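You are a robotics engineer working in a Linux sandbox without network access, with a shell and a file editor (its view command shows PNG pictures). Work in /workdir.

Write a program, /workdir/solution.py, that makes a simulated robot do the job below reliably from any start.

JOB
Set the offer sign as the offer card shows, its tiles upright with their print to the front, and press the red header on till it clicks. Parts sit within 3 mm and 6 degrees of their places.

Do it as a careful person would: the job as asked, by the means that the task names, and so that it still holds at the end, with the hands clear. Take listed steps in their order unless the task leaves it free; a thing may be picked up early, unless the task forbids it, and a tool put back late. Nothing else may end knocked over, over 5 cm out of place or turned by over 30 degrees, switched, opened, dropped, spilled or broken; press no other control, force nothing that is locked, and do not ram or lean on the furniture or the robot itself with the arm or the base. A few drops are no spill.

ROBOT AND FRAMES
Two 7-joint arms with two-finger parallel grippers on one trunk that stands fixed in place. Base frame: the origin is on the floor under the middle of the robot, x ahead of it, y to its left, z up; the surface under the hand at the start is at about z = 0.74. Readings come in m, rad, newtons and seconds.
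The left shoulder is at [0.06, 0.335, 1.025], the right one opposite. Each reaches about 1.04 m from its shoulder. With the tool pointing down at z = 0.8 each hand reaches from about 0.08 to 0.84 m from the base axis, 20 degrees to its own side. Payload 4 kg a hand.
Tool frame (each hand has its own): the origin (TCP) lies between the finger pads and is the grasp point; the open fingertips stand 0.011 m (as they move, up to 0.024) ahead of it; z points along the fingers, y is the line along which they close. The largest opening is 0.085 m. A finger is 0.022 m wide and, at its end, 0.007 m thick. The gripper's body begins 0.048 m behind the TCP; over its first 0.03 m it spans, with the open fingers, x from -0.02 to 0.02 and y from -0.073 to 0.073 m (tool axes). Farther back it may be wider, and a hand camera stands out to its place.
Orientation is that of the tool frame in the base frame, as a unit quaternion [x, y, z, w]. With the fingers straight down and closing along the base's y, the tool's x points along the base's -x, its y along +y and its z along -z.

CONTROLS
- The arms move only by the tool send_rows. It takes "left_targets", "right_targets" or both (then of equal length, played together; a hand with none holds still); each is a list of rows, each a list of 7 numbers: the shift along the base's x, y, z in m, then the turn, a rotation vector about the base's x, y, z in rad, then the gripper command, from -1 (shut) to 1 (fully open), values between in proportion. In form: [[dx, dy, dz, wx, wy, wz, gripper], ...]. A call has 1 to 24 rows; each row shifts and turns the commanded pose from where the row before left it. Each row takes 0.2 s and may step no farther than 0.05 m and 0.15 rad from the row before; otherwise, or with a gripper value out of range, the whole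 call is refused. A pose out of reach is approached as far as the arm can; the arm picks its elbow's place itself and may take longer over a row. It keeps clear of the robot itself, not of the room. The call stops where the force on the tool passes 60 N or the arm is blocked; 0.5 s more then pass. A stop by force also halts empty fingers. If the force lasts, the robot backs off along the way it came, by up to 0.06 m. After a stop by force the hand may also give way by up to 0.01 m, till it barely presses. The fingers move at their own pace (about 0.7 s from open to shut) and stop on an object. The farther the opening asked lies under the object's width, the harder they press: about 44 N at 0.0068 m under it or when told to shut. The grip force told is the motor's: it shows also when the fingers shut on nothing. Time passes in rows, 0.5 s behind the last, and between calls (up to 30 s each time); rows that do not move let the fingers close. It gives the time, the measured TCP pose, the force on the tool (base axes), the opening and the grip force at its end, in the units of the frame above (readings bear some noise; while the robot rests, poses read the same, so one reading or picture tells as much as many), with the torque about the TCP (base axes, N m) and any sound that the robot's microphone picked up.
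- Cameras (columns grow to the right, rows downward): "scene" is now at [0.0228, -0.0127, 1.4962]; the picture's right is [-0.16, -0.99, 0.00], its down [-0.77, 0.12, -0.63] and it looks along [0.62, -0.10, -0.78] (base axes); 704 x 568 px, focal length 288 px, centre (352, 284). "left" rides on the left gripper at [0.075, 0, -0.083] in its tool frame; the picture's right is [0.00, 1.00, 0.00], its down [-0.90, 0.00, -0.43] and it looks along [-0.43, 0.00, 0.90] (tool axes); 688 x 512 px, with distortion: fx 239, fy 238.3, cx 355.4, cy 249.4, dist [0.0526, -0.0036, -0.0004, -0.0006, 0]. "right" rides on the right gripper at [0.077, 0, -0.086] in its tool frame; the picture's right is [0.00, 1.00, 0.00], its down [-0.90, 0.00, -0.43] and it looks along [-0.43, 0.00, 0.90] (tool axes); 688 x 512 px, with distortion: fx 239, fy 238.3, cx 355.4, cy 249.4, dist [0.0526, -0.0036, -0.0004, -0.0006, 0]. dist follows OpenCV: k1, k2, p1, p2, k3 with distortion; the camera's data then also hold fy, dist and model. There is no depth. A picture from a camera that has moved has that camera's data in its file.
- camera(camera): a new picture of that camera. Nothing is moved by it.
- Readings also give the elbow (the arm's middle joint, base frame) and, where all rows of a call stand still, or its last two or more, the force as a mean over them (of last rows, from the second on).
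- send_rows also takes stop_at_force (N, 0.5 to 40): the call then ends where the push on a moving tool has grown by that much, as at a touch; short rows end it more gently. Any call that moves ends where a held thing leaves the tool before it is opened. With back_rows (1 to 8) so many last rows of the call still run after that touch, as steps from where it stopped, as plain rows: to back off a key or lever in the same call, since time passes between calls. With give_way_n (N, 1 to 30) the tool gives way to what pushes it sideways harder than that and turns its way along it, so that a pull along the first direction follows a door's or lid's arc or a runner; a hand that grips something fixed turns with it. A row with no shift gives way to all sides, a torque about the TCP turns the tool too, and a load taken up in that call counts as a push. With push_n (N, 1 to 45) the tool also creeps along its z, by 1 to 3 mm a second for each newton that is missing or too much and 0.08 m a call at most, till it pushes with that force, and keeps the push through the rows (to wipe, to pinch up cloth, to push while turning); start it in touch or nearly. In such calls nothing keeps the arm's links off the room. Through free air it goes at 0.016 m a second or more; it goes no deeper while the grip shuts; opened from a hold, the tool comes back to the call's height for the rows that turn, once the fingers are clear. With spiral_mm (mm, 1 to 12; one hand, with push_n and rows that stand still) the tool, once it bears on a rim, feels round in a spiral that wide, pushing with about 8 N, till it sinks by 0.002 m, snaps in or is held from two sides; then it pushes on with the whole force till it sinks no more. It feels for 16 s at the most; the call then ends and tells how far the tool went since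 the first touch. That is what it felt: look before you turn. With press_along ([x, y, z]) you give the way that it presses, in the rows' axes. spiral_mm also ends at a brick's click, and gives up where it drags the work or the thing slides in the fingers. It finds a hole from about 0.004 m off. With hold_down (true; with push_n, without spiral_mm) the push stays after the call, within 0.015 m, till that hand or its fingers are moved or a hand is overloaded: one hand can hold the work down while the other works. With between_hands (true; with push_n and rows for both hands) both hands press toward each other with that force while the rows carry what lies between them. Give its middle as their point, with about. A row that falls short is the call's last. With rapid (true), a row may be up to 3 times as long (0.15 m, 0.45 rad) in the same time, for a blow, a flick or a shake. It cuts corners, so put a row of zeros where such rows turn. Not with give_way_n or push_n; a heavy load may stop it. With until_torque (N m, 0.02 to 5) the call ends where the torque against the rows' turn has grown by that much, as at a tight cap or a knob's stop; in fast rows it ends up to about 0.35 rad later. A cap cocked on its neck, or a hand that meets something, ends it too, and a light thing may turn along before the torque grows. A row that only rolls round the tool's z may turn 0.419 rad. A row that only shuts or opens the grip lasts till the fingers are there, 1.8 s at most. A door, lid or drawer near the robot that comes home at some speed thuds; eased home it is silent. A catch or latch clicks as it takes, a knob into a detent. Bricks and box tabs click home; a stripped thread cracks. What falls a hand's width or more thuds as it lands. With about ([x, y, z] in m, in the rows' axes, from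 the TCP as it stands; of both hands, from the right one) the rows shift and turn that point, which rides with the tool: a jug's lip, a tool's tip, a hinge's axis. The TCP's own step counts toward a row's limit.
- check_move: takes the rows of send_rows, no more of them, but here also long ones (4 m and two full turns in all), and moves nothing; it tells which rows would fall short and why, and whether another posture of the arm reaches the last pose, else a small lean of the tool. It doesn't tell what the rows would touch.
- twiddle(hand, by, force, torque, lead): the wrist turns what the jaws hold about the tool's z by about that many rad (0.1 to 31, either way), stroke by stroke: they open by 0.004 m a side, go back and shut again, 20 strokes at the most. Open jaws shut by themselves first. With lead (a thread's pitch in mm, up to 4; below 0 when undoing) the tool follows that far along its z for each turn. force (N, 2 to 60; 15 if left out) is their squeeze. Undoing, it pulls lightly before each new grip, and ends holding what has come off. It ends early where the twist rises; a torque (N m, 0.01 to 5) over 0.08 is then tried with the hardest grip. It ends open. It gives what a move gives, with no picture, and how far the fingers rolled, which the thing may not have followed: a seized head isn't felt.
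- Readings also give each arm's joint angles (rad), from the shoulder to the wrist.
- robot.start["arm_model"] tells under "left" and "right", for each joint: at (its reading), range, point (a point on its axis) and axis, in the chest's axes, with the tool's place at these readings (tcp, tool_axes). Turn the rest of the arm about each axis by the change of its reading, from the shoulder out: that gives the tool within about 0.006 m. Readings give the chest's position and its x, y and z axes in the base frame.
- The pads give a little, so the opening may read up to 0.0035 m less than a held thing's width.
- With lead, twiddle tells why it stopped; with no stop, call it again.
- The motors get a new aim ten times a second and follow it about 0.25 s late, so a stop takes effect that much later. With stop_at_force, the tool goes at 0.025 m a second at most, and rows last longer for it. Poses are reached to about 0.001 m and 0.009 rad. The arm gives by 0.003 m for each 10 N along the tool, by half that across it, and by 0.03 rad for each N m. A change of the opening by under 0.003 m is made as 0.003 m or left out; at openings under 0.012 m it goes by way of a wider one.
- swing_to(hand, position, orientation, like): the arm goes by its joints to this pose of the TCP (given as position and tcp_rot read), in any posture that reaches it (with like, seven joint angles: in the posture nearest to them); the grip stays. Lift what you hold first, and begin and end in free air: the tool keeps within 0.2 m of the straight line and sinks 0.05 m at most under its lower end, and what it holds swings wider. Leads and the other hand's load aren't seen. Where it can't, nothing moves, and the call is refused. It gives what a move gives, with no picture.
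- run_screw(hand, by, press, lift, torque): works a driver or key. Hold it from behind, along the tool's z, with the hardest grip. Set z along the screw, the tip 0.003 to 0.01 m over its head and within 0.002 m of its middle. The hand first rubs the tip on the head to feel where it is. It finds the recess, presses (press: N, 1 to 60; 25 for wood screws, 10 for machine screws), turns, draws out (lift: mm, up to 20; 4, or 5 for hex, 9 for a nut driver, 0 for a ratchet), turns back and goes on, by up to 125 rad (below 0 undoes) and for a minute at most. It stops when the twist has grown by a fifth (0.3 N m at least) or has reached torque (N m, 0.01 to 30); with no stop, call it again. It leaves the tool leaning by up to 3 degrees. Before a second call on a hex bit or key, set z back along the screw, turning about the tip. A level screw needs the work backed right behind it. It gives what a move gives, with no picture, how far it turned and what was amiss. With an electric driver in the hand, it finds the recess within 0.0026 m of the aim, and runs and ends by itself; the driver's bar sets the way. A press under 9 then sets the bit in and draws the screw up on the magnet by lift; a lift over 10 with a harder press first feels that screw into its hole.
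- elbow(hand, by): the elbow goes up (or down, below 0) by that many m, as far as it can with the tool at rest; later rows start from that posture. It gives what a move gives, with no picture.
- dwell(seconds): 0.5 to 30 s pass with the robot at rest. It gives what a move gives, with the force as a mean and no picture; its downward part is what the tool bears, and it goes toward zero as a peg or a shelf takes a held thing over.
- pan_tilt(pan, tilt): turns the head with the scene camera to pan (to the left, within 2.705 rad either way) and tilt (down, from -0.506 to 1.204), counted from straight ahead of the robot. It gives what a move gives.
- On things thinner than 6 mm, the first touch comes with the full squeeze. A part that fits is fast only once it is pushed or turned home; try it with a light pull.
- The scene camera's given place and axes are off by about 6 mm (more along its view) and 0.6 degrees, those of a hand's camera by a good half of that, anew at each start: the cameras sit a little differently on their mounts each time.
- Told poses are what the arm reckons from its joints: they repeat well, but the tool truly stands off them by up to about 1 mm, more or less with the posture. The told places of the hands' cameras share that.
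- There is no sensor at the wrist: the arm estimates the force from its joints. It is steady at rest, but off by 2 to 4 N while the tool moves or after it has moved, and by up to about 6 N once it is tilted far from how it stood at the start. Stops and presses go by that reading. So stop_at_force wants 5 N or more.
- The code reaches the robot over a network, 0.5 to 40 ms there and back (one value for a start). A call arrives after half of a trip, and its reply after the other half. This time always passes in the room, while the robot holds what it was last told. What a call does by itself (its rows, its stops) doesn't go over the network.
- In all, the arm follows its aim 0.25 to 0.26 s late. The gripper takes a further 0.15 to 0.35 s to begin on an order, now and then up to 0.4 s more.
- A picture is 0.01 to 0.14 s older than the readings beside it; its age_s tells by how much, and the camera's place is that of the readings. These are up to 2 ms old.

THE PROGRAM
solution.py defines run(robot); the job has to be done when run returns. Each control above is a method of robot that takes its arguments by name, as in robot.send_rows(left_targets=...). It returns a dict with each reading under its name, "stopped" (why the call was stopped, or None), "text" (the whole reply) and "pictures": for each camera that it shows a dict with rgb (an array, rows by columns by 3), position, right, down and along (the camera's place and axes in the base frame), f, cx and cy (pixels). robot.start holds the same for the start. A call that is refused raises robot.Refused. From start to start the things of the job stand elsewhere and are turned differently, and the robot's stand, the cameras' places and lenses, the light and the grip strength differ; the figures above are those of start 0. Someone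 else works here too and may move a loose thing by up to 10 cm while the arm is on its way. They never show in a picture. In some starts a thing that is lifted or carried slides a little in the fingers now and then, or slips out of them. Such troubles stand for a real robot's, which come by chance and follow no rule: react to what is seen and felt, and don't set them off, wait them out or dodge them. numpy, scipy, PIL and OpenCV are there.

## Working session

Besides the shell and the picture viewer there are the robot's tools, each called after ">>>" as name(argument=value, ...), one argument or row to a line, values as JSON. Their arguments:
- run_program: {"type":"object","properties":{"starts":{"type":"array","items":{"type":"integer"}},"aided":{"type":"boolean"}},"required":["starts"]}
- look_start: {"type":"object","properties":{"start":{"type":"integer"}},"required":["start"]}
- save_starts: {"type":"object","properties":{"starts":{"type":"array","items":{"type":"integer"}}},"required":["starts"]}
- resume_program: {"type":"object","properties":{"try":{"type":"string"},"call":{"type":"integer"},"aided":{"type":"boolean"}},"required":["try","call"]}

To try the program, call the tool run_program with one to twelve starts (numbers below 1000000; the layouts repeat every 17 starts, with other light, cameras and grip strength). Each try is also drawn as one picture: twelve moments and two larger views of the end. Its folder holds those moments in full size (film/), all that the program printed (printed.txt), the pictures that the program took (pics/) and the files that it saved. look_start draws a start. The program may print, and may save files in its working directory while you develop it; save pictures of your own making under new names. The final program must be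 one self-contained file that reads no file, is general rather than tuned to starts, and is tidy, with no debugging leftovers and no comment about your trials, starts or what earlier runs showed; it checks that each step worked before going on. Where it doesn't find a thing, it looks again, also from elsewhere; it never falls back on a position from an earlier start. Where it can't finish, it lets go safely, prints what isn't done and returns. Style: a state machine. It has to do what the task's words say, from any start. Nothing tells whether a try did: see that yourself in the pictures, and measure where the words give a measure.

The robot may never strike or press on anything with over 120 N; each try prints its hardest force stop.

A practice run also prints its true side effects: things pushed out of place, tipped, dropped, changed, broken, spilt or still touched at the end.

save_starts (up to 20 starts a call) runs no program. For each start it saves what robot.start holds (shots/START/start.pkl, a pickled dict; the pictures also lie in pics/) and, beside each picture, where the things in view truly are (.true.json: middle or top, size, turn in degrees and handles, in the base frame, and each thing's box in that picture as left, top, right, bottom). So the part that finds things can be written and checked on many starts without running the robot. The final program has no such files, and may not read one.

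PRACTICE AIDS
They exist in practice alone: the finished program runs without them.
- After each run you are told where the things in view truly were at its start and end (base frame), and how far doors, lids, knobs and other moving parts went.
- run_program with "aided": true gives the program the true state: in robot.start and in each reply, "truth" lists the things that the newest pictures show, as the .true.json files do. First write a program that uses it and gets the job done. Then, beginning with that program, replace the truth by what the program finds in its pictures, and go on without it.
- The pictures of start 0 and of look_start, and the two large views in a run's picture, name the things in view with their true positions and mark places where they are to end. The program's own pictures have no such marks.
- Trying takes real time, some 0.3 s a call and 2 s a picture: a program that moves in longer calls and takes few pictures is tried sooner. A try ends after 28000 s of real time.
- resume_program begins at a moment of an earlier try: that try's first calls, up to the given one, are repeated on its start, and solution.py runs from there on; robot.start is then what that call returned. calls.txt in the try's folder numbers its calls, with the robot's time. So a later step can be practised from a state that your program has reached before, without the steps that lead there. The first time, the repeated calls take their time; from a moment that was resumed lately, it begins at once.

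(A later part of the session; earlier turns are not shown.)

```bash
cd /workdir && sed -n 1,380p src/p4.py
```

```text
# ---------------------------------------------------------------- the job

PLACES = list(itertools.product(range(ROWS), range(COLUMNS)))
TILE_OPENING, LEEWAY = 0.062, 0.014
TILE_TILTS = 22, 26, 30, 33, 46, 52
MATERIALS = {TILE: "any", HEADER: "red"}
NUDGES = [(0, 0), (-1, 0), (1, 0), (0, 1), (0, -1), (-1, -1), (1, 1), (-1, 1), (1, -1)]


class Unfinished(Exception):
    """The job can't go on."""


def tile_grip(tilt):
    """The tool in a tile's axes, holding its side edges near the top."""
    return shift(z=0.017) @ leaning(tilt) @ shift(z=-0.01)


def header_grip(side, tilt, along):
    """The tool in the header's axes, holding its faces and leaning over one end."""
    return shift(0, side * along, 0.011) @ turn("z", -side * math.pi / 2) @ leaning(tilt) @ shift(z=-0.003)


def low_grip(shape, axes, tilt=0):
    """The tool in a thing's axes, coming down the z of other axes, the fingertips just over the thing's underside."""
    grip = axes @ shift(z=0.001 - np.abs(axes[:3, 2]) @ shape.size / 2) @ leaning(tilt)
    return grip @ shift(FINGER_WIDTH / 2 * np.sign(tilt), 0, -fingertips(grip_width(shape, grip)))


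def grip_width(shape, grip):
    return round(np.abs(grip[:3, 1]) @ shape.size, 3)


class Job:
    """The state machine: each state is a method that does one step, checks it and gives the next state."""

    def __init__(self, robot):
        self.robot = robot
        self.arms = {hand: Arm(robot, hand) for hand in HANDS}
        self.arm = None
        self.frame, self.stands, self.header = None, {}, None
        self.card, self.card_place, self.sources = None, None, {}
        self.open_places = list(PLACES)
        self.standing = set()
        self.dropped, self.face_up = None, True
        self.shape, self.held, self.final_grip, self.pressed = None, None, None, False
        self.visits, self.chance = collections.Counter(), np.random.default_rng(0)

    # ------------------------------------------------------------ getting about and looking

    def park(self, arm):
        pose = shift(0.45, arm.middle + 0.34 * SIDES[arm.hand], 1.08) @ leaning(25)
        if apart(arm.aim, pose)[0] > 0.01:
            arm.travel(pose)

    def use(self, hand):
        """Gives an arm to work with, once the other one is out of its way."""
        for other in self.arms.values():
            if other.hand != hand:
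                self.park(other)
        self.arm = self.arms[hand]
        return self.arm

    def nearest_hand(self, pose):
        return "left" if pose[1, 3] > self.arms["left"].middle / 2 else "right"

    def scene(self):
        for arm in self.arms.values():
            self.park(arm)
        picture = self.robot.camera(camera="scene")["pictures"]["scene"]
        return View(picture, View.told(picture))

    def lookouts(self, hand, middle):
        """Pictures of the table round a point, from one place after another."""
        for back, inward, height in ((0.13, 0, 1.05), (0.2, 0.08, 1.1), (0.07, -0.05, 1.13)):
            x, y = np.clip(middle[0, 3] - back, 0.33, 0.65), middle[1, 3] - inward * SIDES[hand]
            self.use(hand).travel(shift(x, y, height) @ leaning(25))
            yield self.arm.look()

    def search(self, hand, shape, material, middle, spread):
        """The exact pose of a thing that is on the table within a spread of a middle, or None."""
        for view in self.lookouts(hand, middle):
            for guess in sweep(view, shape, material, middle, spread):
                pose = measure(view, shape, material, guess)
                if pose is not None:
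                    return on_table(*pose[:2, 3], heading(pose))
        return None

    def seen_frame(self, view):
        """The frame as one picture shows it, so that what is held can be lined up with it there, and how well it shows."""
        pose, share = fit([view], FRAME, "dark", self.frame, (0.005, 0.005, 0.0015, 0.005, 0.005, 0.01), reaches=(6, 4, 2.5, 1.5))
        return (pose, share) if share > 0.45 else (self.frame, 0.0)

    def check_held(self, view):
        """Makes sure that the working arm still has its thing, and notes how a picture shows it in the fingers."""
        if not self.arm.holds():
            raise Hindered("the held thing is gone")
        pose = find_held(view, self.shape, MATERIALS[self.shape], self.arm.tool, self.held)
        if pose is not None:
            self.held = inv(self.arm.tool) @ pose

    def view_front(self):
        arm = self.use(self.arm.hand)
        arm.carry(self.frame @ shift(-0.18, 0.04 * SIDES[arm.hand], CLEAR_HEIGHT - TABLE) @ leaning(33))
        return arm.look()

    # ------------------------------------------------------------ room on the table

    def fixtures(self):
        return [(FRAME, self.frame)] + [(STAND, stand) for stand in self.stands.values()]

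    def uprights(self):
        """The corners of the frame without its plate."""
        return apply(self.frame, FRAME.corners[1:].reshape(-1, 3))

    def standing_tiles(self):
        return [self.stands[side] @ STAND_SLOTS[slot] for side, slot in self.standing]

    def room(self, points):
        """How far points stay from the frame, the card, the stands, the tiles in them and a header that waits its turn."""
        things = self.fixtures() + [(CARD, self.card_place)] + [(TILE, tile) for tile in self.standing_tiles()]
        things += [(HEADER, self.header)] * bool(self.open_places and self.header is not None)
        return min(shape.distance(apply(inv(pose), points)) for shape, pose in things)

    def clearance(self, tool, opening):
        """How far the hand at a pose stays from the table and from what is on it."""
        points = apply(tool @ shift(z=-0.002), hand_points(opening))
        return min(self.room(points), points[:, 2].min() - TABLE)

    def crowding(self, shape, pose):
        """The cost of a place for a thing: it is to have room round it, and be near the front of the frame."""
        return apart(pose, self.frame @ shift(-0.2))[0] - 10 * min(self.room(apply(pose, shape.points)), 0.07)

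    def support(self, points):
        """The heights of what is under points: the frame's plate, a stand or the table."""
        heights = np.zeros(len(points))
        for shape, pose in self.fixtures():
            length, width, height = shape.boxes[0, :, 1]
            heights[(np.abs(apply(inv(pose), points)[:, :2]) < (length, width)).all(1)] = height
        return TABLE + heights

    def settled(self, shape, pose):
        """How a thing seen at a pose rests: with its middle as low as what is under it allows, or level on the frame."""
        pose = levelled(pose)
        if pose[2, 3] > TABLE + FRAME_TOP / 2:
            return pose
        flat = righted(pose)
        length, width, height = np.abs(inv(flat) @ pose)[:3, :3] @ shape.size / 2
        spots = grid(np.linspace(-1, 1, 15) * (length - 0.002), np.linspace(-1, 1, 25) * (width - 0.002), [1])
        along, across, bottom = linprog((0, 0, 1), -spots, -self.support(apply(flat, spots)), bounds=(None, None)).x
        tipped = flat @ shift(z=bottom - flat[2, 3]) @ turn("x", math.atan(across)) @ turn("y", -math.atan(along))
        return shift(*pose[:2, 3] - (tipped @ shift(z=height))[:2, 3]) @ tipped @ shift(z=height) @ inv(flat) @ pose

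    # ------------------------------------------------------------ handling things that lie about

    def ranked(self, plans):
        """The workable plans by their cost, which is their first part; repeated hindrances shake the order."""
        shake = 2 * max(0, self.attempt(self.recover))
        return sorted((plan for plan in plans if plan[0] < 12), key=lambda plan: plan[0] + shake * self.chance.random())

    def fits(self, shape, pose, grip):
        tool, width = pose @ grip, grip_width(shape, grip)
        return (self.clearance(tool, width + LEEWAY) > 0.0015 and self.clearance(tool, width) > 0
                and self.clearance(poised(tool), width + LEEWAY) > 0.01)

    def grasp(self, hand, shape, pose, grip):
        """Takes a thing by a grip, measuring its pose again on the way down; tells whether the hand has it."""
        arm, width = self.use(hand), grip_width(shape, grip)
        arm.opening = width + LEEWAY
        arm.travel(poised(pose @ grip), pose @ grip)
        seen = measure(arm.look(), shape, MATERIALS[shape], pose)
        if seen is None:
            return False
        pose = slid(pose, seen)
        if not arm.move(poised(pose @ grip), pose @ grip, pace=0.01, stop_at_force=10):
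            arm.move(poised(arm.aim))
            return False
        seen = measure(arm.look(), shape, MATERIALS[shape], pose)
        if arm.take(width):
            self.shape, self.held = shape, inv(arm.tool) @ (pose if seen is None else slid(pose, seen))
        arm.move(raised(arm.aim, 0.004), poised(arm.aim), pace=0.01)
        return arm.holds()

    def drag_plans(self, shape, pose, spots):
        """The ways to set a fingertip on a thing: (cost, hand, tool, the height of the touch)."""
        for spot, tilt, yaw, spin in itertools.product(spots, (0, 25, 45), range(-180, 180, 45), QUARTERS):
            top = (righted(pose) @ shift(0, spot, half_height(pose, shape)))[:3, 3]
            tool = shift(*top) @ turn("z", math.radians(yaw)) @ leaning(tilt) @ turn("z", spin)
            tool = tool @ shift(*np.sign(tool[2, :2].round(3)) * (FINGER_WIDTH / 2, 0.007), -fingertips(0))
            clearance = self.clearance(raised(tool, 0.015), 0)
            for hand in HANDS if clearance > 0.003 and (tilt or not spin) else ():
                yield self.arms[hand].effort(lifted(tool), tool) + 20 * abs(spot) + 0.01 / clearance, hand, tool, top[2]

    def drag(self, shape, pose, spots=(0,)):
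        """Draws a thing with a fingertip to where there is more room; spots along its y may be touched."""
        plans = self.ranked(self.drag_plans(shape, pose, spots))
        if not plans:
            raise Unfinished("a part lies where the fingers can't get at it")
        _, hand, tool, top = plans[0]
        arm = self.use(hand)
        way = min(self.free_ways(shape, pose, tool), key=lambda way: self.crowding(shape, way @ pose))
        arm.opening = 0
        arm.travel(poised(raised(tool, 0.015)), tool, way @ tool)
        arm.move(raised(tool, 0.02), pace=0.01, stop_at_force=6)
        if not arm.move(raised(tool, self.support(pose[None, :3, 3])[0] + 0.003 - top), pace=0.004, stop_at_force=6):
            arm.move(way @ arm.aim, pace=0.006, push_n=12, press_along=[0, 0, -1])
        arm.move(raised(arm.tool, 0.01), poised(raised(arm.tool, 0.015)))

    def free_ways(self, shape, pose, tool):
        """The level shifts on which neither a thing nor the hand on it comes nearer to anything than it may."""
        least = min(self.room(apply(pose, shape.points)), 0) - 0.002
        yield shift()
        for angle in np.arange(16) * math.pi / 8:
            for length in np.arange(1, 11) * 0.015:
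                way = shift(length * math.cos(angle), length * math.sin(angle))
                if (self.room(apply(way @ pose, shape.points)) < least or self.clearance(raised(way @ tool, 0.005), 0) < 0.003
                        or self.arm.effort(way @ tool) > 12):
                    break
                yield way

    def meeting(self, taker, grip, onward):
        """The pose at which the held thing is easiest to take by a grip, from which the tool goes on to onward poses."""
        giver = self.arm
        grips = {giver.hand: inv(self.held), taker.hand: grip}
        facing = Rotation.align_vectors([(0, 1, 0)], [grips["right"][:3, 2] - grips["left"][:3, 2]])[0].as_matrix()

        def cost(pose):
            given, taken = pose @ grips[giver.hand], pose @ grip
            return (giver.effort(given, backed_off(giver.hand, given)) + taker.effort(backed_off(taker.hand, taken), taken, *onward)
                    + 5 * max(0, given[2, 2]) + 5 * max(0, taken[2, 2]))

        return min((shift(x, self.frame[1, 3] + y, 1.04) @ turn("y", roll) @ placed((0, 0, 0), facing)
                    for x, y, roll in grid((0.45, 0.52), (0, -0.06, -0.12), np.radians(range(0, 360, 15)))), key=cost)

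    def hand_over(self, grip, *onward):
        """The other hand takes the held thing by a grip."""
        giver, taker, width = self.arm, self.arms[OTHER[self.arm.hand]], grip_width(self.shape, grip)
        pose = self.meeting(taker, grip, onward)
        given = pose @ inv(self.held)
        giver.travel(shift(y=0.1 * SIDES[giver.hand]) @ given, given)
        taker.opening = width + 0.024
        taker.travel(backed_off(taker.hand, pose @ grip), pose @ grip, *onward)
        giver.go(given)
        try:
            taker.go(pose @ grip @ shift(z=-0.08))
            for backs in ((0.08, 0.04), (0.04, 0)):
                self.check_held(taker.look())
                taker.go(*(giver.tool @ self.held @ grip @ shift(z=-back) for back in backs), pace=0.01, stop_at_force=10)
            if not taker.take(width):
                raise Hindered("the other hand didn't get hold")
        except Hindered:
            taker.move(taker.aim @ shift(z=-0.08), backed_off(taker.hand, taker.aim))
            raise
        self.held, self.arm = inv(taker.tool) @ giver.tool @ self.held, taker
        giver.release()
        giver.go(given @ shift(z=-0.08), backed_off(giver.hand, given))
        self.park(giver)

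    def put_down(self, arm):
        """Sets what an arm holds down where the table is free, with the tool pointing down as well as it can."""
        if not arm.holds():
            return
        grip = inv(self.held)
        roll = min((turn("y", angle) for angle in QUARTERS), key=lambda roll: (roll @ grip)[2, 2])
        roll = raised(roll, half_height(roll, self.shape))
        places = [self.frame @ shift(x, y) @ turn("z", yaw) @ roll
                  for x, y, yaw in grid((-0.18, -0.25, -0.32), (-0.16, -0.08, 0, 0.08, 0.16), QUARTERS)]
        tool = min(places, key=lambda pose: 20 * self.crowding(self.shape, pose) + arm.effort(pose @ grip)) @ grip
        arm.travel(raised(tool, 0.025), tool)
        arm.move(raised(tool, -0.005), pace=0.004, stop_at_force=7)
        arm.release()
        arm.move(raised(arm.aim, 0.05))

    # ------------------------------------------------------------ states: finding and reading

    def calibrate(self):
        for hand, arm in self.arms.items():
            self.park(arm)
            if not arm.calibrate(self.robot.start["pictures"][hand]):
                arm.calibrate(arm.look().picture)
        return self.survey

    def survey(self):
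        view, ahead = self.scene(), on_table(0.7, 0)
        frames = sweep(view, FRAME, "dark", ahead, (0.22, 0.33, 0.4))
        stands = sweep(view, STAND, "wood", ahead, (0.3, 0.6, 0.78), 2)
        middle, spread = (frames[0], (0.045, 0.045, 0.13)) if frames else (ahead, (0.22, 0.33, 0.4))
        self.frame = self.search(self.nearest_hand(middle), FRAME, "dark", middle, spread)
        if self.frame is None:
            self.robot.pan_tilt(pan=0, tilt=0.85)
            return self.survey
        for hand, side in SIDES.items():
            self.arms[hand].middle = self.frame[1, 3]
            beside = [stand for stand in stands if side * (stand[1, 3] - self.frame[1, 3]) > 0]
            self.stands[hand] = beside[0] if beside else self.frame @ shift(-0.05, 0.3 * side)
        return self.read_offer

    def read_offer(self):
        eyes = [("left", 0.08, 1.07), ("left", 0.13, 1.04), ("left", 0.05, 1.1)]
        for hand, back, height in eyes[self.attempt(self.read_offer) % 3:] + [("right", 0.08, 1.07)]:
            arm, x, y = self.use(hand), self.frame[0, 3], self.frame[1, 3] + 0.3 * SIDES[hand]
            middle = np.array([x + 0.22, y, TABLE + 0.13])
            tool = arm.vantage(np.array([x - back, y, height]), middle + grid([0], (-0.18, 0.18), (-0.13, 0.1)))
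            if tool is not None:
                arm.travel(tool)
                self.card, self.card_place = read_card(arm.look(), middle), shift(*middle)
                if self.card:
                    return self.read_tiles
        return self.read_offer

    def read_tiles(self):
        attempt, prints, self.standing = self.attempt(self.read_tiles), {}, set()
        for hand in HANDS:
            stand = self.locate_stand(hand)
            eye = (stand @ shift(-0.21, 0, 0.2) @ shift(*0.03 * np.array(NUDGES[attempt])))[:3, 3]
            tool = self.arm.vantage(eye, apply(stand, grid((-0.1, 0.1), (-0.1, 0.1), (0, 0.05))))
            if tool is None:
                return self.read_tiles
            self.arm.travel(tool)
            shown, filled = read_stand(self.arm.look(), stand)
            prints.update(zip(itertools.product([hand], range(len(shown))), shown))
            self.standing.update(itertools.product([hand], filled.tolist()))
        likeness = np.array([[shown.likeness(self.card[place]) for shown in prints.values()] for place in self.open_places])
        places, tiles = linear_sum_assignment(-likeness)
        if likeness[places, tiles].min() < 0.89 - 0.015 * attempt:
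            return self.read_offer
        self.sources = {self.open_places[place]: list(prints)[tile] for place, tile in zip(places, tiles)}
        self.standing.update(self.sources.values())
        return self.pick_tile

    def locate_stand(self, hand):
        stand = self.search(hand, STAND, "wood", self.stands[hand], (0.135, 0.135, 0.65))
        if stand is None:
            raise Unfinished(f"the {hand} tile stand isn't to be found")
        self.stands[hand] = stand
        return stand

    # ------------------------------------------------------------ states: the tiles

    def mouth(self, frame, column):
        """The middle of a column's opening at the top of the frame."""
        return levelled(frame @ shift(*place_in_frame(0, column)[:2, 3], FRAME_TOP))

    def pick_tile(self):
        place = self.open_places[0]
        side, slot = self.sources[place]
        tile, above = self.stands[side] @ STAND_SLOTS[slot], raised(self.mouth(self.frame, place[1]), 0.04)
        arm = self.use(side)
        grip = tile_grip(min(TILE_TILTS, key=lambda tilt: (tilt > 40) + arm.effort(above @ tile_grip(tilt))
                             + arm.effort(*np.array([raised(tile, 0.2), tile]) @ tile_grip(tilt))))
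        arm.opening = TILE_OPENING
        arm.travel(raised(tile @ grip, 0.05), tile @ grip)
        view = arm.look()
        stand = measure(view, STAND, "wood", self.stands[side])
        if stand is None:
            return self.find_stand
        self.stands[side] = on_table(*stand[:2, 3], heading(stand))
        tile = self.stands[side] @ STAND_SLOTS[slot]
        found, share = find_standing_tile(view, tile)
        if share < 0.8 and not shows_tile(view, tile, self.card[place].colour):
            return self.find_dropped_tile
        self.standing.discard((side, slot))
        if self.take_standing(found, grip):
            return self.carry_tile
        return self.find_dropped_tile if self.attempt(self.pick_tile) % 2 else self.find_stand

    def take_standing(self, tile, grip):
        """Draws a tile out of its slot, measuring its pose again before the fingers shut; tells whether the hand has it."""
        arm = self.arm
        if tile is None or not arm.move(raised(levelled(tile) @ grip, 0.035), levelled(tile) @ grip, pace=0.01, stop_at_force=10):
            return False
        tile = find_standing_tile(arm.look(), levelled(tile))[0]
        if tile is None or not arm.take(TILE_SIZE[1]):
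            return False
        self.shape, self.held = TILE, placed((inv(arm.tool) @ tile)[:3, 3] * (1, 0, 1), inv(grip)[:3, :3])
        arm.move(raised(arm.aim, 0.025), pace=0.008)
        return True
```

```bash
cd /workdir && sed -n 381,740p src/p4.py; cat dev/build.py; cat dev/sub.py; cat dev/x2.py dev/x4.py dev/x6.py
```

```text
    def find_stand(self):
        self.locate_stand(self.sources[self.open_places[0]][0])
        return self.pick_tile

    def carry_tile(self):
        """Brings the tile to its column by way of the frame's front."""
        arm = self.arm
        if not arm.holds():
            return self.pick_tile
        above = raised(self.mouth(self.frame, self.open_places[0][1]), TILE_SIZE[2] / 2 + 0.016) @ inv(self.held)
        before = shift(-0.1) @ above
        if arm.aim[0, 3] > before[0, 3]:
            arm.go(lifted(arm.aim), shift(before[0, 3] - arm.aim[0, 3]) @ lifted(arm.aim))
        arm.carry(before, above)
        arm.go(above, pace=0.025)
        return self.insert_tile

    def insert_tile(self):
        arm, column, attempt, frames = self.arm, self.open_places[0][1], self.attempt(self.insert_tile), []
        for nudge in NUDGES[:1 + 2 * attempt]:
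            for _ in range(3):
                view = arm.look()
                frames.append(self.seen_frame(view))
                frame, tile = max(frames, key=lambda seen: seen[1])[0], find_held_tile(view, arm.tool @ self.held)
                if tile is not None:
                    self.held = inv(arm.tool) @ tile
                mouth = self.mouth(frame, column) @ shift(*0.0013 * np.array(nudge))
                above = raised(mouth, TILE_SIZE[2] / 2 + 0.007) @ inv(self.held)
                distance, angle = apart(arm.tool, above)
                arm.move(above, pace=0.01)
                if distance < 0.004 and angle < 0.06:
                    break
            if not arm.holds():
                return self.check_tile
            arm.move(raised(above, -0.026), pace=0.005, stop_at_force=8)
            if not arm.holds():
                return self.check_tile
            if above[2, 3] - arm.tool[2, 3] > 0.019:
                arm.release(0.012)
                return self.check_tile
            arm.move(raised(above, 0.003), pace=0.01)
        return self.examine_tile if attempt % 4 < 3 else self.shift_tile

    def examine_tile(self):
        """The other hand's camera looks from the side how a tile that didn't go in sits in the fingers."""
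        arm, other = self.arm, self.arms[OTHER[self.arm.hand]]
        tile = self.frame @ shift(-0.12, 0.05 * SIDES[arm.hand], 0.26)
        arm.go(lifted(arm.aim), tile @ inv(self.held))
        eye = tile @ shift(-0.06 - 0.02 * self.attempt(self.examine_tile), 0.15 * SIDES[other.hand], 0.06)
        tool = other.vantage(eye[:3, 3], apply(tile, TILE.corners[0]))
        if tool is not None:
            other.travel(backed_off(other.hand, tool), tool)
            other.go(tool)
            view = other.look()
            other.go(backed_off(other.hand, tool))
            self.park(other)
            self.check_held(view)
        return self.carry_tile

    def check_tile(self):
        place = self.open_places[0]
        view = self.view_front()
        if not shows_tile(view, self.seen_frame(view)[0] @ place_in_frame(*place), self.card[place].colour):
            return self.pick_tile
        self.open_places.pop(0)
        return self.pick_tile if self.open_places else self.find_header

    # ------------------------------------------------------------ states: a tile that was dropped

    def stray_tiles(self, view):
        """How tiles would lie where a picture shows patches of their size and colour outside the slots and the frame."""
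        known = [self.uprights()] + [apply(tile, TILE.corners[0] * (2.2, 1.25, 1.25)) for tile in self.standing_tiles()]
        if self.header is not None:
            known.append(apply(self.header, HEADER.corners[0] * (1, 0.4, 1)))
        view = view.without(known)
        return [self.settled(TILE, pose @ turn("y", math.pi / 2))
                for material in (self.card[self.open_places[0]].colour, "tile")
                for pose, length, _ in patches(view, material, TABLE + 0.012, self.frame @ shift(-0.17), (0.27, 0.48))
                if 0.028 < length < 0.08]

    def find_dropped_tile(self):
        side = self.sources[self.open_places[0]][0]
        middle, inspected = self.frame @ shift(-0.1, 0.12 * SIDES[side]), []
        for view in itertools.chain(self.lookouts(side, middle), self.lookouts(OTHER[side], self.frame)):
            self.header = next(iter(find_bars(view, middle, (0.35, 0.5))), self.header)
            for spot in sorted(self.stray_tiles(view), key=lambda spot: apart(spot, middle)[0]):
                if all(apart(spot, other)[0] > 0.03 for other in inspected):
                    inspected.append(spot)
                    state = self.inspect(spot)
                    if state:
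                        return state
        return self.find_stand

    def close_looks(self, spot):
        """Pictures of a spot from several sides, as a tile's face may glare in some."""
        arm = self.use(self.nearest_hand(spot))
        for back, aside in ((0.1, 0.1), (0.1, -0.1), (0, 0), (0.16, 0), (0, 0.16), (0, -0.16)):
            eye = np.array([min(spot[0, 3] - back, 0.72), spot[1, 3] + aside * SIDES[arm.hand], CLEAR_HEIGHT + 0.08])
            tool = arm.vantage(eye, spot[:3, 3] + grid((-0.05, 0.05), (-0.05, 0.05), [0]))
            if tool is not None:
                arm.travel(tool)
                yield arm.look()

    def inspect(self, spot):
        """The state that deals with the wanted tile if that may be what rests at a spot, else None."""
        views, spots = [], []
        for view in self.close_looks(spot):
            near = min(self.stray_tiles(view), key=lambda near: apart(near, spot)[0], default=None)
            if near is not None and apart(near, spot)[0] < 0.04:
                behind = view.pose[0, 3] < self.frame[0, 3] < near[0, 3]
                views.append(view.without([self.uprights()] * int(behind)))
                spots.append(near)
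            if len(views) == 4:
                break
        tile = self.resting_pose(views, spots) if views else None
        if tile is None:
            self.dropped = spots[-1] if len(spots) > 2 else None
            return None if self.dropped is None else self.drag_tile
        prints = []
        for view in views:
            seen = measure(view, TILE, "any", tile)
            upright = None if seen is None else orient_tile(view, seen)
            if upright is not None:
                likeness = read_tile(view, upright).likeness(self.card[self.open_places[0]])
                prints.append((likeness, tile @ inv(seen) @ upright))
        likeness, self.dropped = max(prints, key=lambda seen: seen[0], default=(0, tile))
        self.face_up = bool(prints)
        wanted = likeness > 0.87 - 0.02 * self.attempt(self.find_dropped_tile)
        return self.pick_dropped_tile if wanted or not prints else None

    def resting_pose(self, views, spots):
        """The pose, lying or leaning, that best explains a tile which pictures show at spots; or None."""
        flats = [measure_flat_tile(view, spot, self.settled) for view, spot in zip(views, spots)]
        fits = [fit(views, TILE, "any", flat, (0.001, 0.002, 0.002, 0.04, 0.005, 0.005), reaches=(3, 2, 1.5))
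                for flat in flats if flat is not None]
        fits = [(self.settled(TILE, pose), share + 0.1) for pose, share in fits]
        if len(views) > 1:
            eyes, middles = np.array([view.pose for view in views]), np.array(spots)
            fits.append(measure_leaning_tile(views, crossing(eyes[:, :3, 3], middles[:, :3, 3])))
        tile, share = max(fits, key=lambda found: found[1], default=(None, 0))
        return tile if share > 0.5 else None

    def tile_plans(self, tile):
        """The ways to take up a tile that rests at a pose: (cost, hand, grip, the state that follows)."""
        above, flat = raised(self.mouth(self.frame, self.open_places[0][1]), 0.04), tile[2, 0] < -0.999
        face = turn("y", -math.pi / 2)
        for hand, arm in self.arms.items():
            if self.face_up and flat:
                grip = low_grip(TILE, face @ shift(0.014))
                cost = arm.effort(lifted(tile @ grip), tile @ grip) + arm.effort(withdrawn(above @ grip), above @ grip)
                yield cost, hand, grip, self.carry_tile
            for angle, tilt in itertools.product(QUARTERS, (0, 20, -20, 38, -38, 60, -60)):
                tool = tile @ low_grip(TILE, face @ turn("z", angle), tilt)
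                effort = arm.effort(lifted(tool), tool) + abs(tilt) / 20
                for lift, along in ((0, 0), (0, -0.01), (0, 0.01), (0.0015, 0), (0.003, 0)):
                    grip = low_grip(TILE, face @ turn("z", angle) @ shift(along, 0, lift), tilt)
                    if flat and not (self.face_up or tilt or lift or along):
                        yield effort, hand, grip, self.turn_tile
                    else:
                        yield effort + 3 + 800 * lift + 50 * abs(along), hand, grip, self.shift_tile

    def pick_dropped_tile(self):
        for _, hand, grip, onward in self.ranked(self.tile_plans(self.dropped)):
            if self.fits(TILE, self.dropped, grip):
                if self.grasp(hand, TILE, self.dropped, grip):
                    return onward
                return self.drag_tile if self.attempt(self.pick_dropped_tile) % 2 else self.find_dropped_tile
        return self.drag_tile

    def drag_tile(self):
        self.drag(TILE, self.dropped)
        return self.find_dropped_tile

    def shift_tile(self):
        self.put_down(self.arm)
        return self.find_dropped_tile

    def turn_tile(self):
        """The other hand takes a tile that lay on its face from the opposite side, by the other two edges."""
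        across = turn("x", math.pi / 2 * (abs(self.held[1, 1]) > 0.5))
        self.hand_over(across @ shift(-TILE_SIZE[0] / 2) @ leaning(-90) @ shift(z=-fingertips(TILE_SIZE[1])))
        return self.shift_tile

    # ------------------------------------------------------------ states: the header

    def seat(self, frame):
        """The header's pose when it is home on the frame."""
        return levelled(frame @ shift(-0.0003, 0, FRAME_TOP + HEADER_SIZE[2] / 2 - HEADER_SKIRT))

    def find_header(self):
        middle = self.frame @ shift(-0.15)
        middle = next(iter(find_bars(self.scene(), middle, (0.35, 0.6))), middle)
        bars = []
        for view in self.lookouts(self.nearest_hand(middle), middle):
            for bar in find_bars(view, middle, (0.35, 0.5)):
                header = measure_header(view, bar, self.settled)
                self.header = None if header is None else self.read_header(header)
                if self.header is not None:
                    return self.pick_header
                bars.append(bar if header is None else header)
        if len(bars) > 1 and apart(bars[-1], bars[-2])[0] < 0.03:
            self.header = bars[-1]
            return self.drag_header
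        self.robot.pan_tilt(pan=0, tilt=0.85 + 0.1 * (self.attempt(self.find_header) % 3))
        return self.find_header

    def read_header(self, header):
        """The header's pose with its top told from its open side, by looks from either side; or None."""
        arm, flat = self.arm, righted(header)
        for eye in sorted(apply(flat, grid((-0.15, 0.15), (0, 0.08), [0.2])), key=lambda eye: eye[0]):
            tool = arm.vantage(eye, apply(flat, grid([0], (-0.12, 0.12), [0])))
            if tool is not None and self.clearance(tool, arm.opening) > 0.02 and tool[2, 3] > TABLE + 0.08:
                arm.travel(tool)
                view = arm.look()
                pose = measure(view, HEADER, "red", header)
                pose = None if pose is None else orient_header(view, pose)
                if pose is not None:
                    return pose
        return None

    def header_plans(self):
        """The ways to get the header onto the frame: (cost, its pose, hand, grip, the other hand's grip or None)."""
        above, found = raised(self.seat(self.frame), 0.02), self.settled(HEADER, self.header)
        for hand, tilt in itertools.product(HANDS, (20, 30, 40, 50)):
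            arm, other, side = self.arms[hand], self.arms[OTHER[hand]], SIDES[hand]
            for header in (found, found @ turn("z", math.pi)):
                if header[2, 2] > 0.9:
                    for along in (0, 0.025, -0.025):
                        grip = header_grip(side, tilt, along)
                        cost = arm.effort(*np.array([header, raised(header, 0.22)]) @ grip) + arm.effort(above @ grip)
                        yield cost + tilt / 50 + 10 * abs(along), header, hand, grip, None
                elif tilt > 20:
                    final = header_grip(side, tilt, 0.03)
                    grip = low_grip(HEADER, inv(header) @ righted(header) @ shift(y=-0.025 * side) @ turn("z", -side * math.pi / 2))
                    cost = other.effort(*np.array([header, raised(header, 0.22)]) @ grip) + arm.effort(above @ final)
                    yield cost + tilt / 50, header, OTHER[hand], grip, final

    def pick_header(self):
        for _, header, hand, grip, self.final_grip in self.ranked(self.header_plans()):
            if self.fits(HEADER, header, grip):
                if not self.grasp(hand, HEADER, header, grip):
                    return self.find_header
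                return self.set_header if self.final_grip is None else self.turn_header
        return self.drag_header

    def drag_header(self):
        self.drag(HEADER, self.header, (0, 0.05, -0.05))
        return self.find_header

    def turn_header(self):
        above = raised(self.seat(self.frame), 0.02)
        self.hand_over(self.final_grip, above @ self.final_grip)
        self.arm.travel(self.hover() @ inv(self.held), above @ inv(self.held))
        return self.set_header

    def hover(self):
        """Where the header is held for a look at it and the frame together."""
        return self.seat(self.frame) @ shift(-0.1, 0, HEADER_SKIRT + 0.02)

    def set_header(self):
        arm = self.arm
        arm.carry(self.hover() @ inv(self.held), self.seat(self.frame) @ inv(self.held))
        view = arm.look()
        self.check_held(view)
        seat = self.seat(self.seen_frame(view)[0])
        arm.go(self.hover() @ inv(self.held))
        arm.clicked = self.pressed = False
        for nudge in NUDGES[:1] + NUDGES:
            arm.go(raised(seat, HEADER_SKIRT + 0.02) @ inv(self.held), pace=0.02)
            self.check_held(arm.look())
            seated = seat @ shift(*0.0015 * np.array(nudge)) @ inv(self.held)
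            arm.go(raised(seated, HEADER_SKIRT + 0.02), raised(seated, HEADER_SKIRT + 0.004), pace=0.01)
            arm.move(raised(seated, -0.004), pace=0.003, stop_at_force=10)
            if not arm.holds() or arm.tool[2, 3] - seated[2, 3] < HEADER_SKIRT - 0.005:
                arm.release()
                arm.go(raised(arm.aim, 0.05))
                return self.check_header
        raise Unfinished("the header doesn't go onto the frame")

    def check_header(self):
        view = self.view_front()
        seat = self.seat(self.seen_frame(view)[0])
        start = hunt([view], HEADER, "red", raised(seat, 0.004), (0.008, 0.03, 0.006, 0.04, 0, 0.05))
        header, share = fit([view], HEADER, "red", start, (0.003, 0.005, 0.003, 0.03, 0.02, 0.03))
        if share < 0.5:
            return self.find_header
        ends = grid([0], (-0.1, 0.1), [0])
        misses = apply(inv(seat) @ header, ends) - ends
        if np.abs(misses[:, :2]).max() > 0.005 or misses[:, 2].max() > 0.003:
            self.header, self.pressed = header, False
            return self.pick_header
        return None if self.pressed else self.press_header

    def press_header(self):
        arm = self.arm
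        touch = self.seat(self.frame) @ shift(0.009, 0, HEADER_SIZE[2] / 2 + 0.006) @ leaning(33) @ shift(z=-fingertips(0))
        arm.opening = 0
        arm.travel(raised(touch, 0.02))
        arm.move(raised(touch, -0.006), pace=0.004, stop_at_force=8)
        for _ in range(16):
            if arm.clicked or np.linalg.norm(arm["force"]) > 51 or touch[2, 3] - arm.tool[2, 3] > 0.008:
                break
            arm.push(0.003)
        self.pressed = arm.clicked or (np.linalg.norm(arm["force"]) > 48 and self.attempt(self.press_header) > 0)
        arm.move(raised(touch, 0.03), pace=0.01)
        arm.grip(FULL_GAP)
        return self.check_header

    # ------------------------------------------------------------ the machine

    def attempt(self, state):
        """How often the job has been in a state before, since the last tile went in."""
        return self.visits[state.__name__, len(self.open_places)] - 1

    def step(self, state):
        self.visits[state.__name__, len(self.open_places)] += 1
        if self.attempt(state) > 7:
            raise Unfinished(f"the step '{state.__name__}' keeps failing")
        try:
            return state()
        except Hindered:
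            return self.recover

    def recover(self):
        """Frees the hands and takes the job up again where it stands."""
        self.free_hands()
        if not self.sources:
            return self.survey
        return self.check_tile if self.open_places else self.check_header

    def free_hands(self):
        for arm in sorted(self.arms.values(), key=Arm.holds):
            self.put_down(arm)
            self.park(arm)

    def run(self, state=None):
        state = state or self.calibrate
        try:
            while state:
                state = self.step(state)
            print("The sign is set and the header is on.")
        except (Unfinished, self.robot.Refused) as trouble:
            missing = f"{len(self.open_places)} of the tiles and the header" if self.open_places else "the header"
            print(f"Not done: {missing} couldn't be set ({trouble}).")
        for _ in range(3):
            with contextlib.suppress(Hindered, self.robot.Refused):
                self.free_hands()
                break


def run(robot):
    Job(robot).run()
import sys,glob,pickle,base64,zlib,os
# usage: build.py final | dev [extra.py] [resume=runs/X/sNNN_state.pkl[:state]]
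s=''.join(open(f).read() for f in sorted(glob.glob('/workdir/src/p*.py')))
if sys.argv[1]!='final':
    s+=open('/workdir/dev/hook.py').read()
    for a in sys.argv[2:]:
        if a.startswith('resume='):
            f,_,st=a[7:].partition(':'); name,d=pickle.load(open(f,'rb')); n=int(os.path.basename(f)[1:].split('_')[0])
            s+='\nRESUME=%r\n'%base64.b64encode(zlib.compress(pickle.dumps((n,st or name,d)))).decode(); print('resume at call',n,st or name)
        else: s+='\n'+open(a).read()
compile(s,'solution.py','exec'); open('/workdir/solution.py','w').write(s); print(len(s.split('\n')),'lines')
def sub(f,*pairs):
    p=open(f).read()
    for a,b in pairs:
        assert p.count(a)==1,(f,a,p.count(a))
        p=p.replace(a,b)
    open(f,'w').write(p)
def between(f,a,b,new):
    s=open(f).read(); assert s.count(a)==1,(a,s.count(a)); i=s.index(a); j=s.index(b,i); open(f,'w').write(s[:i]+new+s[j:])
P1,P2,P3,P4=[f'/workdir/src/p{k}.py' for k in (1,2,3,4)]
def skip(job,nxt):
    if nxt.__name__=='read_offer':
        for h in HANDS: job.locate_stand(h)
        job.standing={(h,k) for h in HANDS for k in range(9)}; job.open_places=[]; job.sources={1:1}
        return job.find_header
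    return nxt
DIVERT=skip
import random
_carry=Job.carry_tile
DROPS=4
def carry_tile(self):
    n=12-len(self.open_places)
    if n>=DROPS: raise SystemExit
    if self.attempt(self.carry_tile)>0: return _carry(self)
    arm=self.arm; rng=random.Random(int(self.frame[0,3]*1e7)+n)
    above=raised(self.mouth(self.frame,self.open_places[0][1]),TILE_SIZE[2]/2+0.016)@shift(-0.06)@inv(self.held)
    rows=[]
    for goal in (lifted(arm.aim),lifted(above)):
        way=np.r_[goal[:3,3]-arm.aim[:3,3],Rotation.from_matrix(goal[:3,:3]@arm.aim[:3,:3].T).as_rotvec()]
        c=max(1,math.ceil(np.linalg.norm(way[:3])/.04),math.ceil(np.linalg.norm(way[3:])/.11)); rows+=[(way/c).tolist()+[-1]  for _ in range(c)]; arm.aim=goal
    k=rng.randrange(1,len(rows))
    for r in rows[k:]: r[6]=0.6
    arm.note(self.robot.send_rows(**{arm.hand+'_targets':rows+[[0]*6+[0.6]]*2})); arm.opening=0; arm.grip(0)
    self.robot.notes.append(f'DROP {k}/{len(rows)}')
    return self.recover
carry_tile.__name__='carry_tile'; Job.carry_tile=carry_tile
def stop(job,nxt):
    job.__dict__.setdefault('n0',len(job.open_places))
    if len(job.open_places)<job.n0: raise SystemExit
    return nxt
DIVERT=stop
```

```bash
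cd /workdir && cat dev/d28.py; cat dev/hook.py; cat dev/lg.sh; cat dev/lib.py; cat dev/ld.py; cat dev/d15.py; ls runs | tail -12; ls runs/027*/ | head -80
```

```text
import sys; sys.path.insert(0,'/workdir/dev')
from d15 import *
ims=[]
for f in sys.argv[1:]:
    v,d=loadv(f); J=job_of(d); a=d['job']['arms'][d['job']['arm']]; e=a['aim']@J.held
    ims+=[draw(v,[],1,.7)[:400,100:600],draw(v,[(TILE,e)],3,.7,(500,400))]
sheet(ims,2)


# ======== DEV HOOK
import pickle, sys, os, time, traceback, base64, zlib
np.set_printoptions(precision=4,suppress=True,linewidth=200)
LOG=open('log.txt','w')
def log(*a):
    print(*a,file=LOG); LOG.flush()
def vec(T): return np.r_[T[:3,3],Rotation.from_matrix(T[:3,:3]).as_rotvec()]
class Spy:
    def __init__(s,robot): s._r=robot; s.n=0; s.start=robot.start; s.Refused=robot.Refused; s.t=0; s.notes=[]; s.state=''; s.truth=None; s.elb=0
    def __getattr__(s,name):
        f=getattr(s._r,name)
        def call(**kw):
            s.n+=1
            try: r=f(**kw)
            except s.Refused as e:
                log(f'  #{s.n}',name,'REFUSED',str(e)[:50],np.round(kw.get('like',[]),1),np.round(kw.get('position',[]),2)); s.notes.append(f'#{s.n} refused'); s.n-=1; raise
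            s.t=r.get('time',s.t)
            hs=[h for h in HANDS if h+'_targets' in kw or kw.get('hand')==h]
            if name!='camera':
                log(f'  #{s.n}',name,{k:(len(v) if 'targets' in k else v) for k,v in kw.items() if k not in('position','orientation','like','hand')},'t',s.t,*[(h[0],r[h+'_position'],'F',r[h+'_force'],'gap',r[h+'_finger_gap'],'elb',np.round(r[h+'_elbow'],2).tolist(),np.round(r[h+'_joint angles'][4:],1).tolist()) for h in hs if h+'_position' in r],r.get('stopped') or '',r.get('heard') or '')
                if r.get('stopped') and s.state not in('press_header','drag_tile','drag_header','shift_tile'): s.notes.append(f"#{s.n} {s.state}: {r['stopped'].split(': ')[-1][:12]}")
            if r.get('heard') and s.state!='insert_tile': s.notes.append(f"#{s.n} {s.state}: {str(r['heard'])[:30]}") if 'check' not in s.state else 0
            if 'left_elbow' in r: s.elb=max(s.elb,r['left_elbow'][1])
            if 'truth' in r: s.truth=r['truth']
            return r
        return call
_look=Arm.look
def look(self):
    v=_look(self); r=self.robot
    d={'pic':{k:x for k,x in v.picture.items() if k!='rgb'},'pose':v.pose,'hand':self.hand,'gap':float(self['finger_gap']),'tool':self.tool,'mount':self.mount,'truth':getattr(r,'truth',None),'job':snapshot(JOB)}
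    name=f'v{r.n:03d}_{r.state}_{self.hand[0]}'
    pickle.dump(d,open(name+'.pkl','wb')); cv2.imwrite(name+'.png',v.picture['rgb'][:,:,::-1]); log(f'  #{r.n} look',name)
    return v
Arm.look=look
_fit=fit
def fit(views,shape,material,pose,slack,start=None,reaches=(4,2.5,1.5)):
    p,q=_fit(views,shape,material,pose,slack,start,reaches)
    if JOB.robot.state!='read_tiles' or shape is STAND: log('    fit',next((k for k,v in globals().items() if v is shape),'?'),material,round(q,2),(vec(inv(pose)@p)*1000).round(1),'at',p[:3,3])
    return p,q
def snapshot(job):
    d={k:v for k,v in job.__dict__.items() if k not in('robot','arms','arm','card','calibrate')}
    d['card']=job.card and {k:v.__dict__ for k,v in job.card.items()}
    d['shape']=next((k for k in('TILE','HEADER') if globals()[k] is job.shape),None)
    d['arm']=job.arm and job.arm.hand
    d['arms']={h:{k:v for k,v in a.__dict__.items() if k not in('robot','reply')} for h,a in job.arms.items()}
    return d
_step=Job.step
def step(self,state):
    r=self.robot; r.state=state.__name__
    log('STATE',r.state,'after call',r.n,'t',r.t,'open',len(self.open_places))
    pickle.dump((r.state,snapshot(self)),open(f's{r.n:03d}_{r.state}.pkl','wb'))
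    nxt=_step(self,state)
    if nxt==self.recover: r.notes.append(f'#{r.n} REC')
    if r.state=='find_dropped_tile' and self.dropped is not None: log('    dropped',self.dropped[:3,3],-self.dropped[:3,0].round(2),self.face_up)
    if r.state in('pick_dropped_tile','drag_tile','turn_tile','shift_tile','drag_header','find_stand','examine_tile'): r.notes.append(r.state[:-5].replace('_dropped',''))
    elif self.visits[state.__name__,len(self.open_places)]>1 and r.state not in('pick_tile','check_tile','carry_tile','find_dropped_tile','check_header'): r.notes.append(f'again {state.__name__}/{len(self.open_places)}')
    return DIVERT(self,nxt) if nxt else None
Job.step=step
DIVERT=lambda job,nxt:nxt
RESUME=None
def run(robot):
    global JOB
    spy=Spy(robot); state=None
    if RESUME:
        spy.n,name,d=pickle.loads(zlib.decompress(base64.b64decode(RESUME)))
        JOB=job=Job.__new__(Job); job.__dict__.update(d); job.robot=spy; job.arms={}
        reply=robot.send_rows(**{h+'_targets':[[0]*6+[2*d['arms'][h]['opening']/FULL_GAP-1]] for h in HANDS}); spy.n+=1
        for h in HANDS:
            a=Arm.__new__(Arm); a.__dict__.update(d['arms'][h]); a.robot=spy; a.reply=reply; job.arms[h]=a
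        job.arm=job.arms.get(d['arm']); job.shape=globals().get(d.get('shape'))
        for k,v in (d['card'] or {}).items():
            p=Print.__new__(Print); p.__dict__.update(v); job.card[k]=p
        state=getattr(job,name); job.visits.clear(); job.__dict__.setdefault('card_place',shift(job.frame[0,3]+.22,job.frame[1,3]+.3,TABLE+.13))
    else: JOB=job=Job(spy)
    if state:
        first=[state]; job.calibrate=state
    try: job.run()
    except SystemExit: pass
    except Exception: traceback.print_exc(file=sys.stdout,limit=-3)
    print('t',spy.t,'calls',spy.n,'elb',spy.elb,'cpu',round(time.process_time()),'; '.join(spy.notes)[:700])
#!/bin/bash
# lg.sh run from-pattern nlines
sed -n "/$2/,\$p" /workdir/runs/$1/log.txt | sed -E -e "s/_targets//; s/send_rows //; s/; the commanded.*//; s/'elb', \[[^]]*\], //; s/[{}'(),]//g; s/  +/ /g; s/stopped in row//; s/changed by.*//; s/stop_at_force/saf/; s/(left|right) hand://" | cut -c1-150 | head -${3:-30}
import pickle,glob,json,sys,os,time
import numpy as np
np.set_printoptions(precision=4,suppress=True,linewidth=200)
for _f in sorted(glob.glob('/workdir/src/p*.py')): exec(compile(open(_f).read(),_f,'exec'))
def toolT(r,h): return placed(r[h+'_position'],Rotation.from_quat(r[h+'_tcp_rot']).as_matrix())
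def draw(view,items,scale=2,gamma=.7,crop=None):
    im=(255*(view.image[:,:,::-1]/255)**gamma).astype(np.uint8); im=cv2.resize(im,None,fx=scale,fy=scale,interpolation=cv2.INTER_CUBIC); al=[]
    for sh,po in items:
        _,px,n=traced(view,sh,po)
        for u in px: cv2.circle(im,tuple(np.round((u+.5)*scale-.5).astype(int)),1,(255,0,255),-1); al.append(u)
    if crop:
        c=np.median(al,0)*scale if al else np.array(im.shape[1::-1])/2; c=np.clip(c,[crop[0]//2,crop[1]//2],[im.shape[1]-crop[0]//2,im.shape[0]-crop[1]//2]).astype(int)
        im=im[c[1]-crop[1]//2:c[1]+crop[1]//2,c[0]-crop[0]//2:c[0]+crop[0]//2]
    return im
def sheet(ims,cols,name='/workdir/pics/a.png'):
    h=max(i.shape[0] for i in ims); w=max(i.shape[1] for i in ims); W=np.zeros(((len(ims)+cols-1)//cols*h,cols*w,3),np.uint8)
    for k,im in enumerate(ims): W[k//cols*h:k//cols*h+im.shape[0],k%cols*w:k%cols*w+im.shape[1]]=im
    cv2.imwrite(name,W)
def vec(T): return np.r_[T[:3,3],Rotation.from_matrix(T[:3,:3]).as_rotvec()]
import sys; sys.path.insert(0,'/workdir/dev')
from lib import *
import collections
def loadv(f):
    d=pickle.load(open(f,'rb')); pic=dict(d['pic']); pic['rgb']=cv2.imread(f[:-4]+'.png')[:,:,::-1].copy()
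    return View(pic,d['tool']@d['mount']).without([apply(d['tool'],p) for p in gripper_bulk(d['gap'])]),d
import sys; sys.path.insert(0,'/workdir/dev')
from ld import *
def job_of(d):
    J=Job.__new__(Job); J.__dict__.update(d['job'])
    J.card={}
    for k,v in (d['job']['card'] or {}).items():
        p=Print.__new__(Print); p.__dict__.update(v); J.card[k]=p
    J.__dict__.setdefault('card_place',shift(J.frame[0,3]+.22,J.frame[1,3]+.3,TABLE+.13))
    return J
if __name__=='__main__':
  ims=[]
  for f in sys.argv[1:]:
    v,d=loadv(f); J=job_of(d); s=f.split('/')[1][4:]+' '+f.split('/')[2][:4]+':'
    for sp in J.stray_tiles(v):
        t=measure_flat_tile(v,sp,J.settled); s+=f' {sp[:3,3].round(3)}'
        if t is not None:
            p=read_tile(v,t); s+=f' -> {t[:3,3].round(3)} yaw {math.degrees(heading(t)):.0f} n{-t[2,0]:.3f} {p.colour[0]} ink {int(p.inked)} {p.likeness(J.card[J.open_places[0]]):.2f};'
    print(s)
022_start38
022_start39
022_start40
022_start41
022_start42
022_start44
023_start42
024_start38
025_start38
026_start40
027_start42
tmp
calls.txt
film
film.png
log.txt
pics
printed.txt
s302_insert_tile.pkl
s308_examine_tile.pkl
s316_carry_tile.pkl
s318_insert_tile.pkl
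s334_examine_tile.pkl
s342_carry_tile.pkl
s344_recover.pkl
s353_check_tile.pkl
s355_pick_tile.pkl
s359_find_dropped_tile.pkl
s381_pick_dropped_tile.pkl
s391_carry_tile.pkl
s396_insert_tile.pkl
s402_check_tile.pkl
solution.py
v303_insert_tile_l.pkl
v303_insert_tile_l.png
v305_insert_tile_l.pkl
v305_insert_tile_l.png
v313_examine_tile_r.pkl
v313_examine_tile_r.png
v319_insert_tile_l.pkl
v319_insert_tile_l.png
v321_insert_tile_l.pkl
v321_insert_tile_l.png
v325_insert_tile_l.pkl
v325_insert_tile_l.png
v327_insert_tile_l.pkl
v327_insert_tile_l.png
v331_insert_tile_l.pkl
v331_insert_tile_l.png
v339_examine_tile_r.pkl
v339_examine_tile_r.png
v355_check_tile_l.pkl
v355_check_tile_l.png
v359_pick_tile_l.pkl
v359_pick_tile_l.png
v363_find_dropped_tile_l.pkl
v363_find_dropped_tile_l.png
v366_find_dropped_tile_l.pkl
v366_find_dropped_tile_l.png
v371_find_dropped_tile_r.pkl
v371_find_dropped_tile_r.png
v375_find_dropped_tile_r.pkl
v375_find_dropped_tile_r.png
v378_find_dropped_tile_r.pkl
v378_find_dropped_tile_r.png
v381_find_dropped_tile_r.pkl
v381_find_dropped_tile_r.png
v387_pick_dropped_tile_l.pkl
v387_pick_dropped_tile_l.png
v389_pick_dropped_tile_l.pkl
v389_pick_dropped_tile_l.png
v397_insert_tile_l.pkl
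v397_insert_tile_l.png
v399_insert_tile_l.pkl
v399_insert_tile_l.png
v406_check_tile_l.pkl
v406_check_tile_l.png
```

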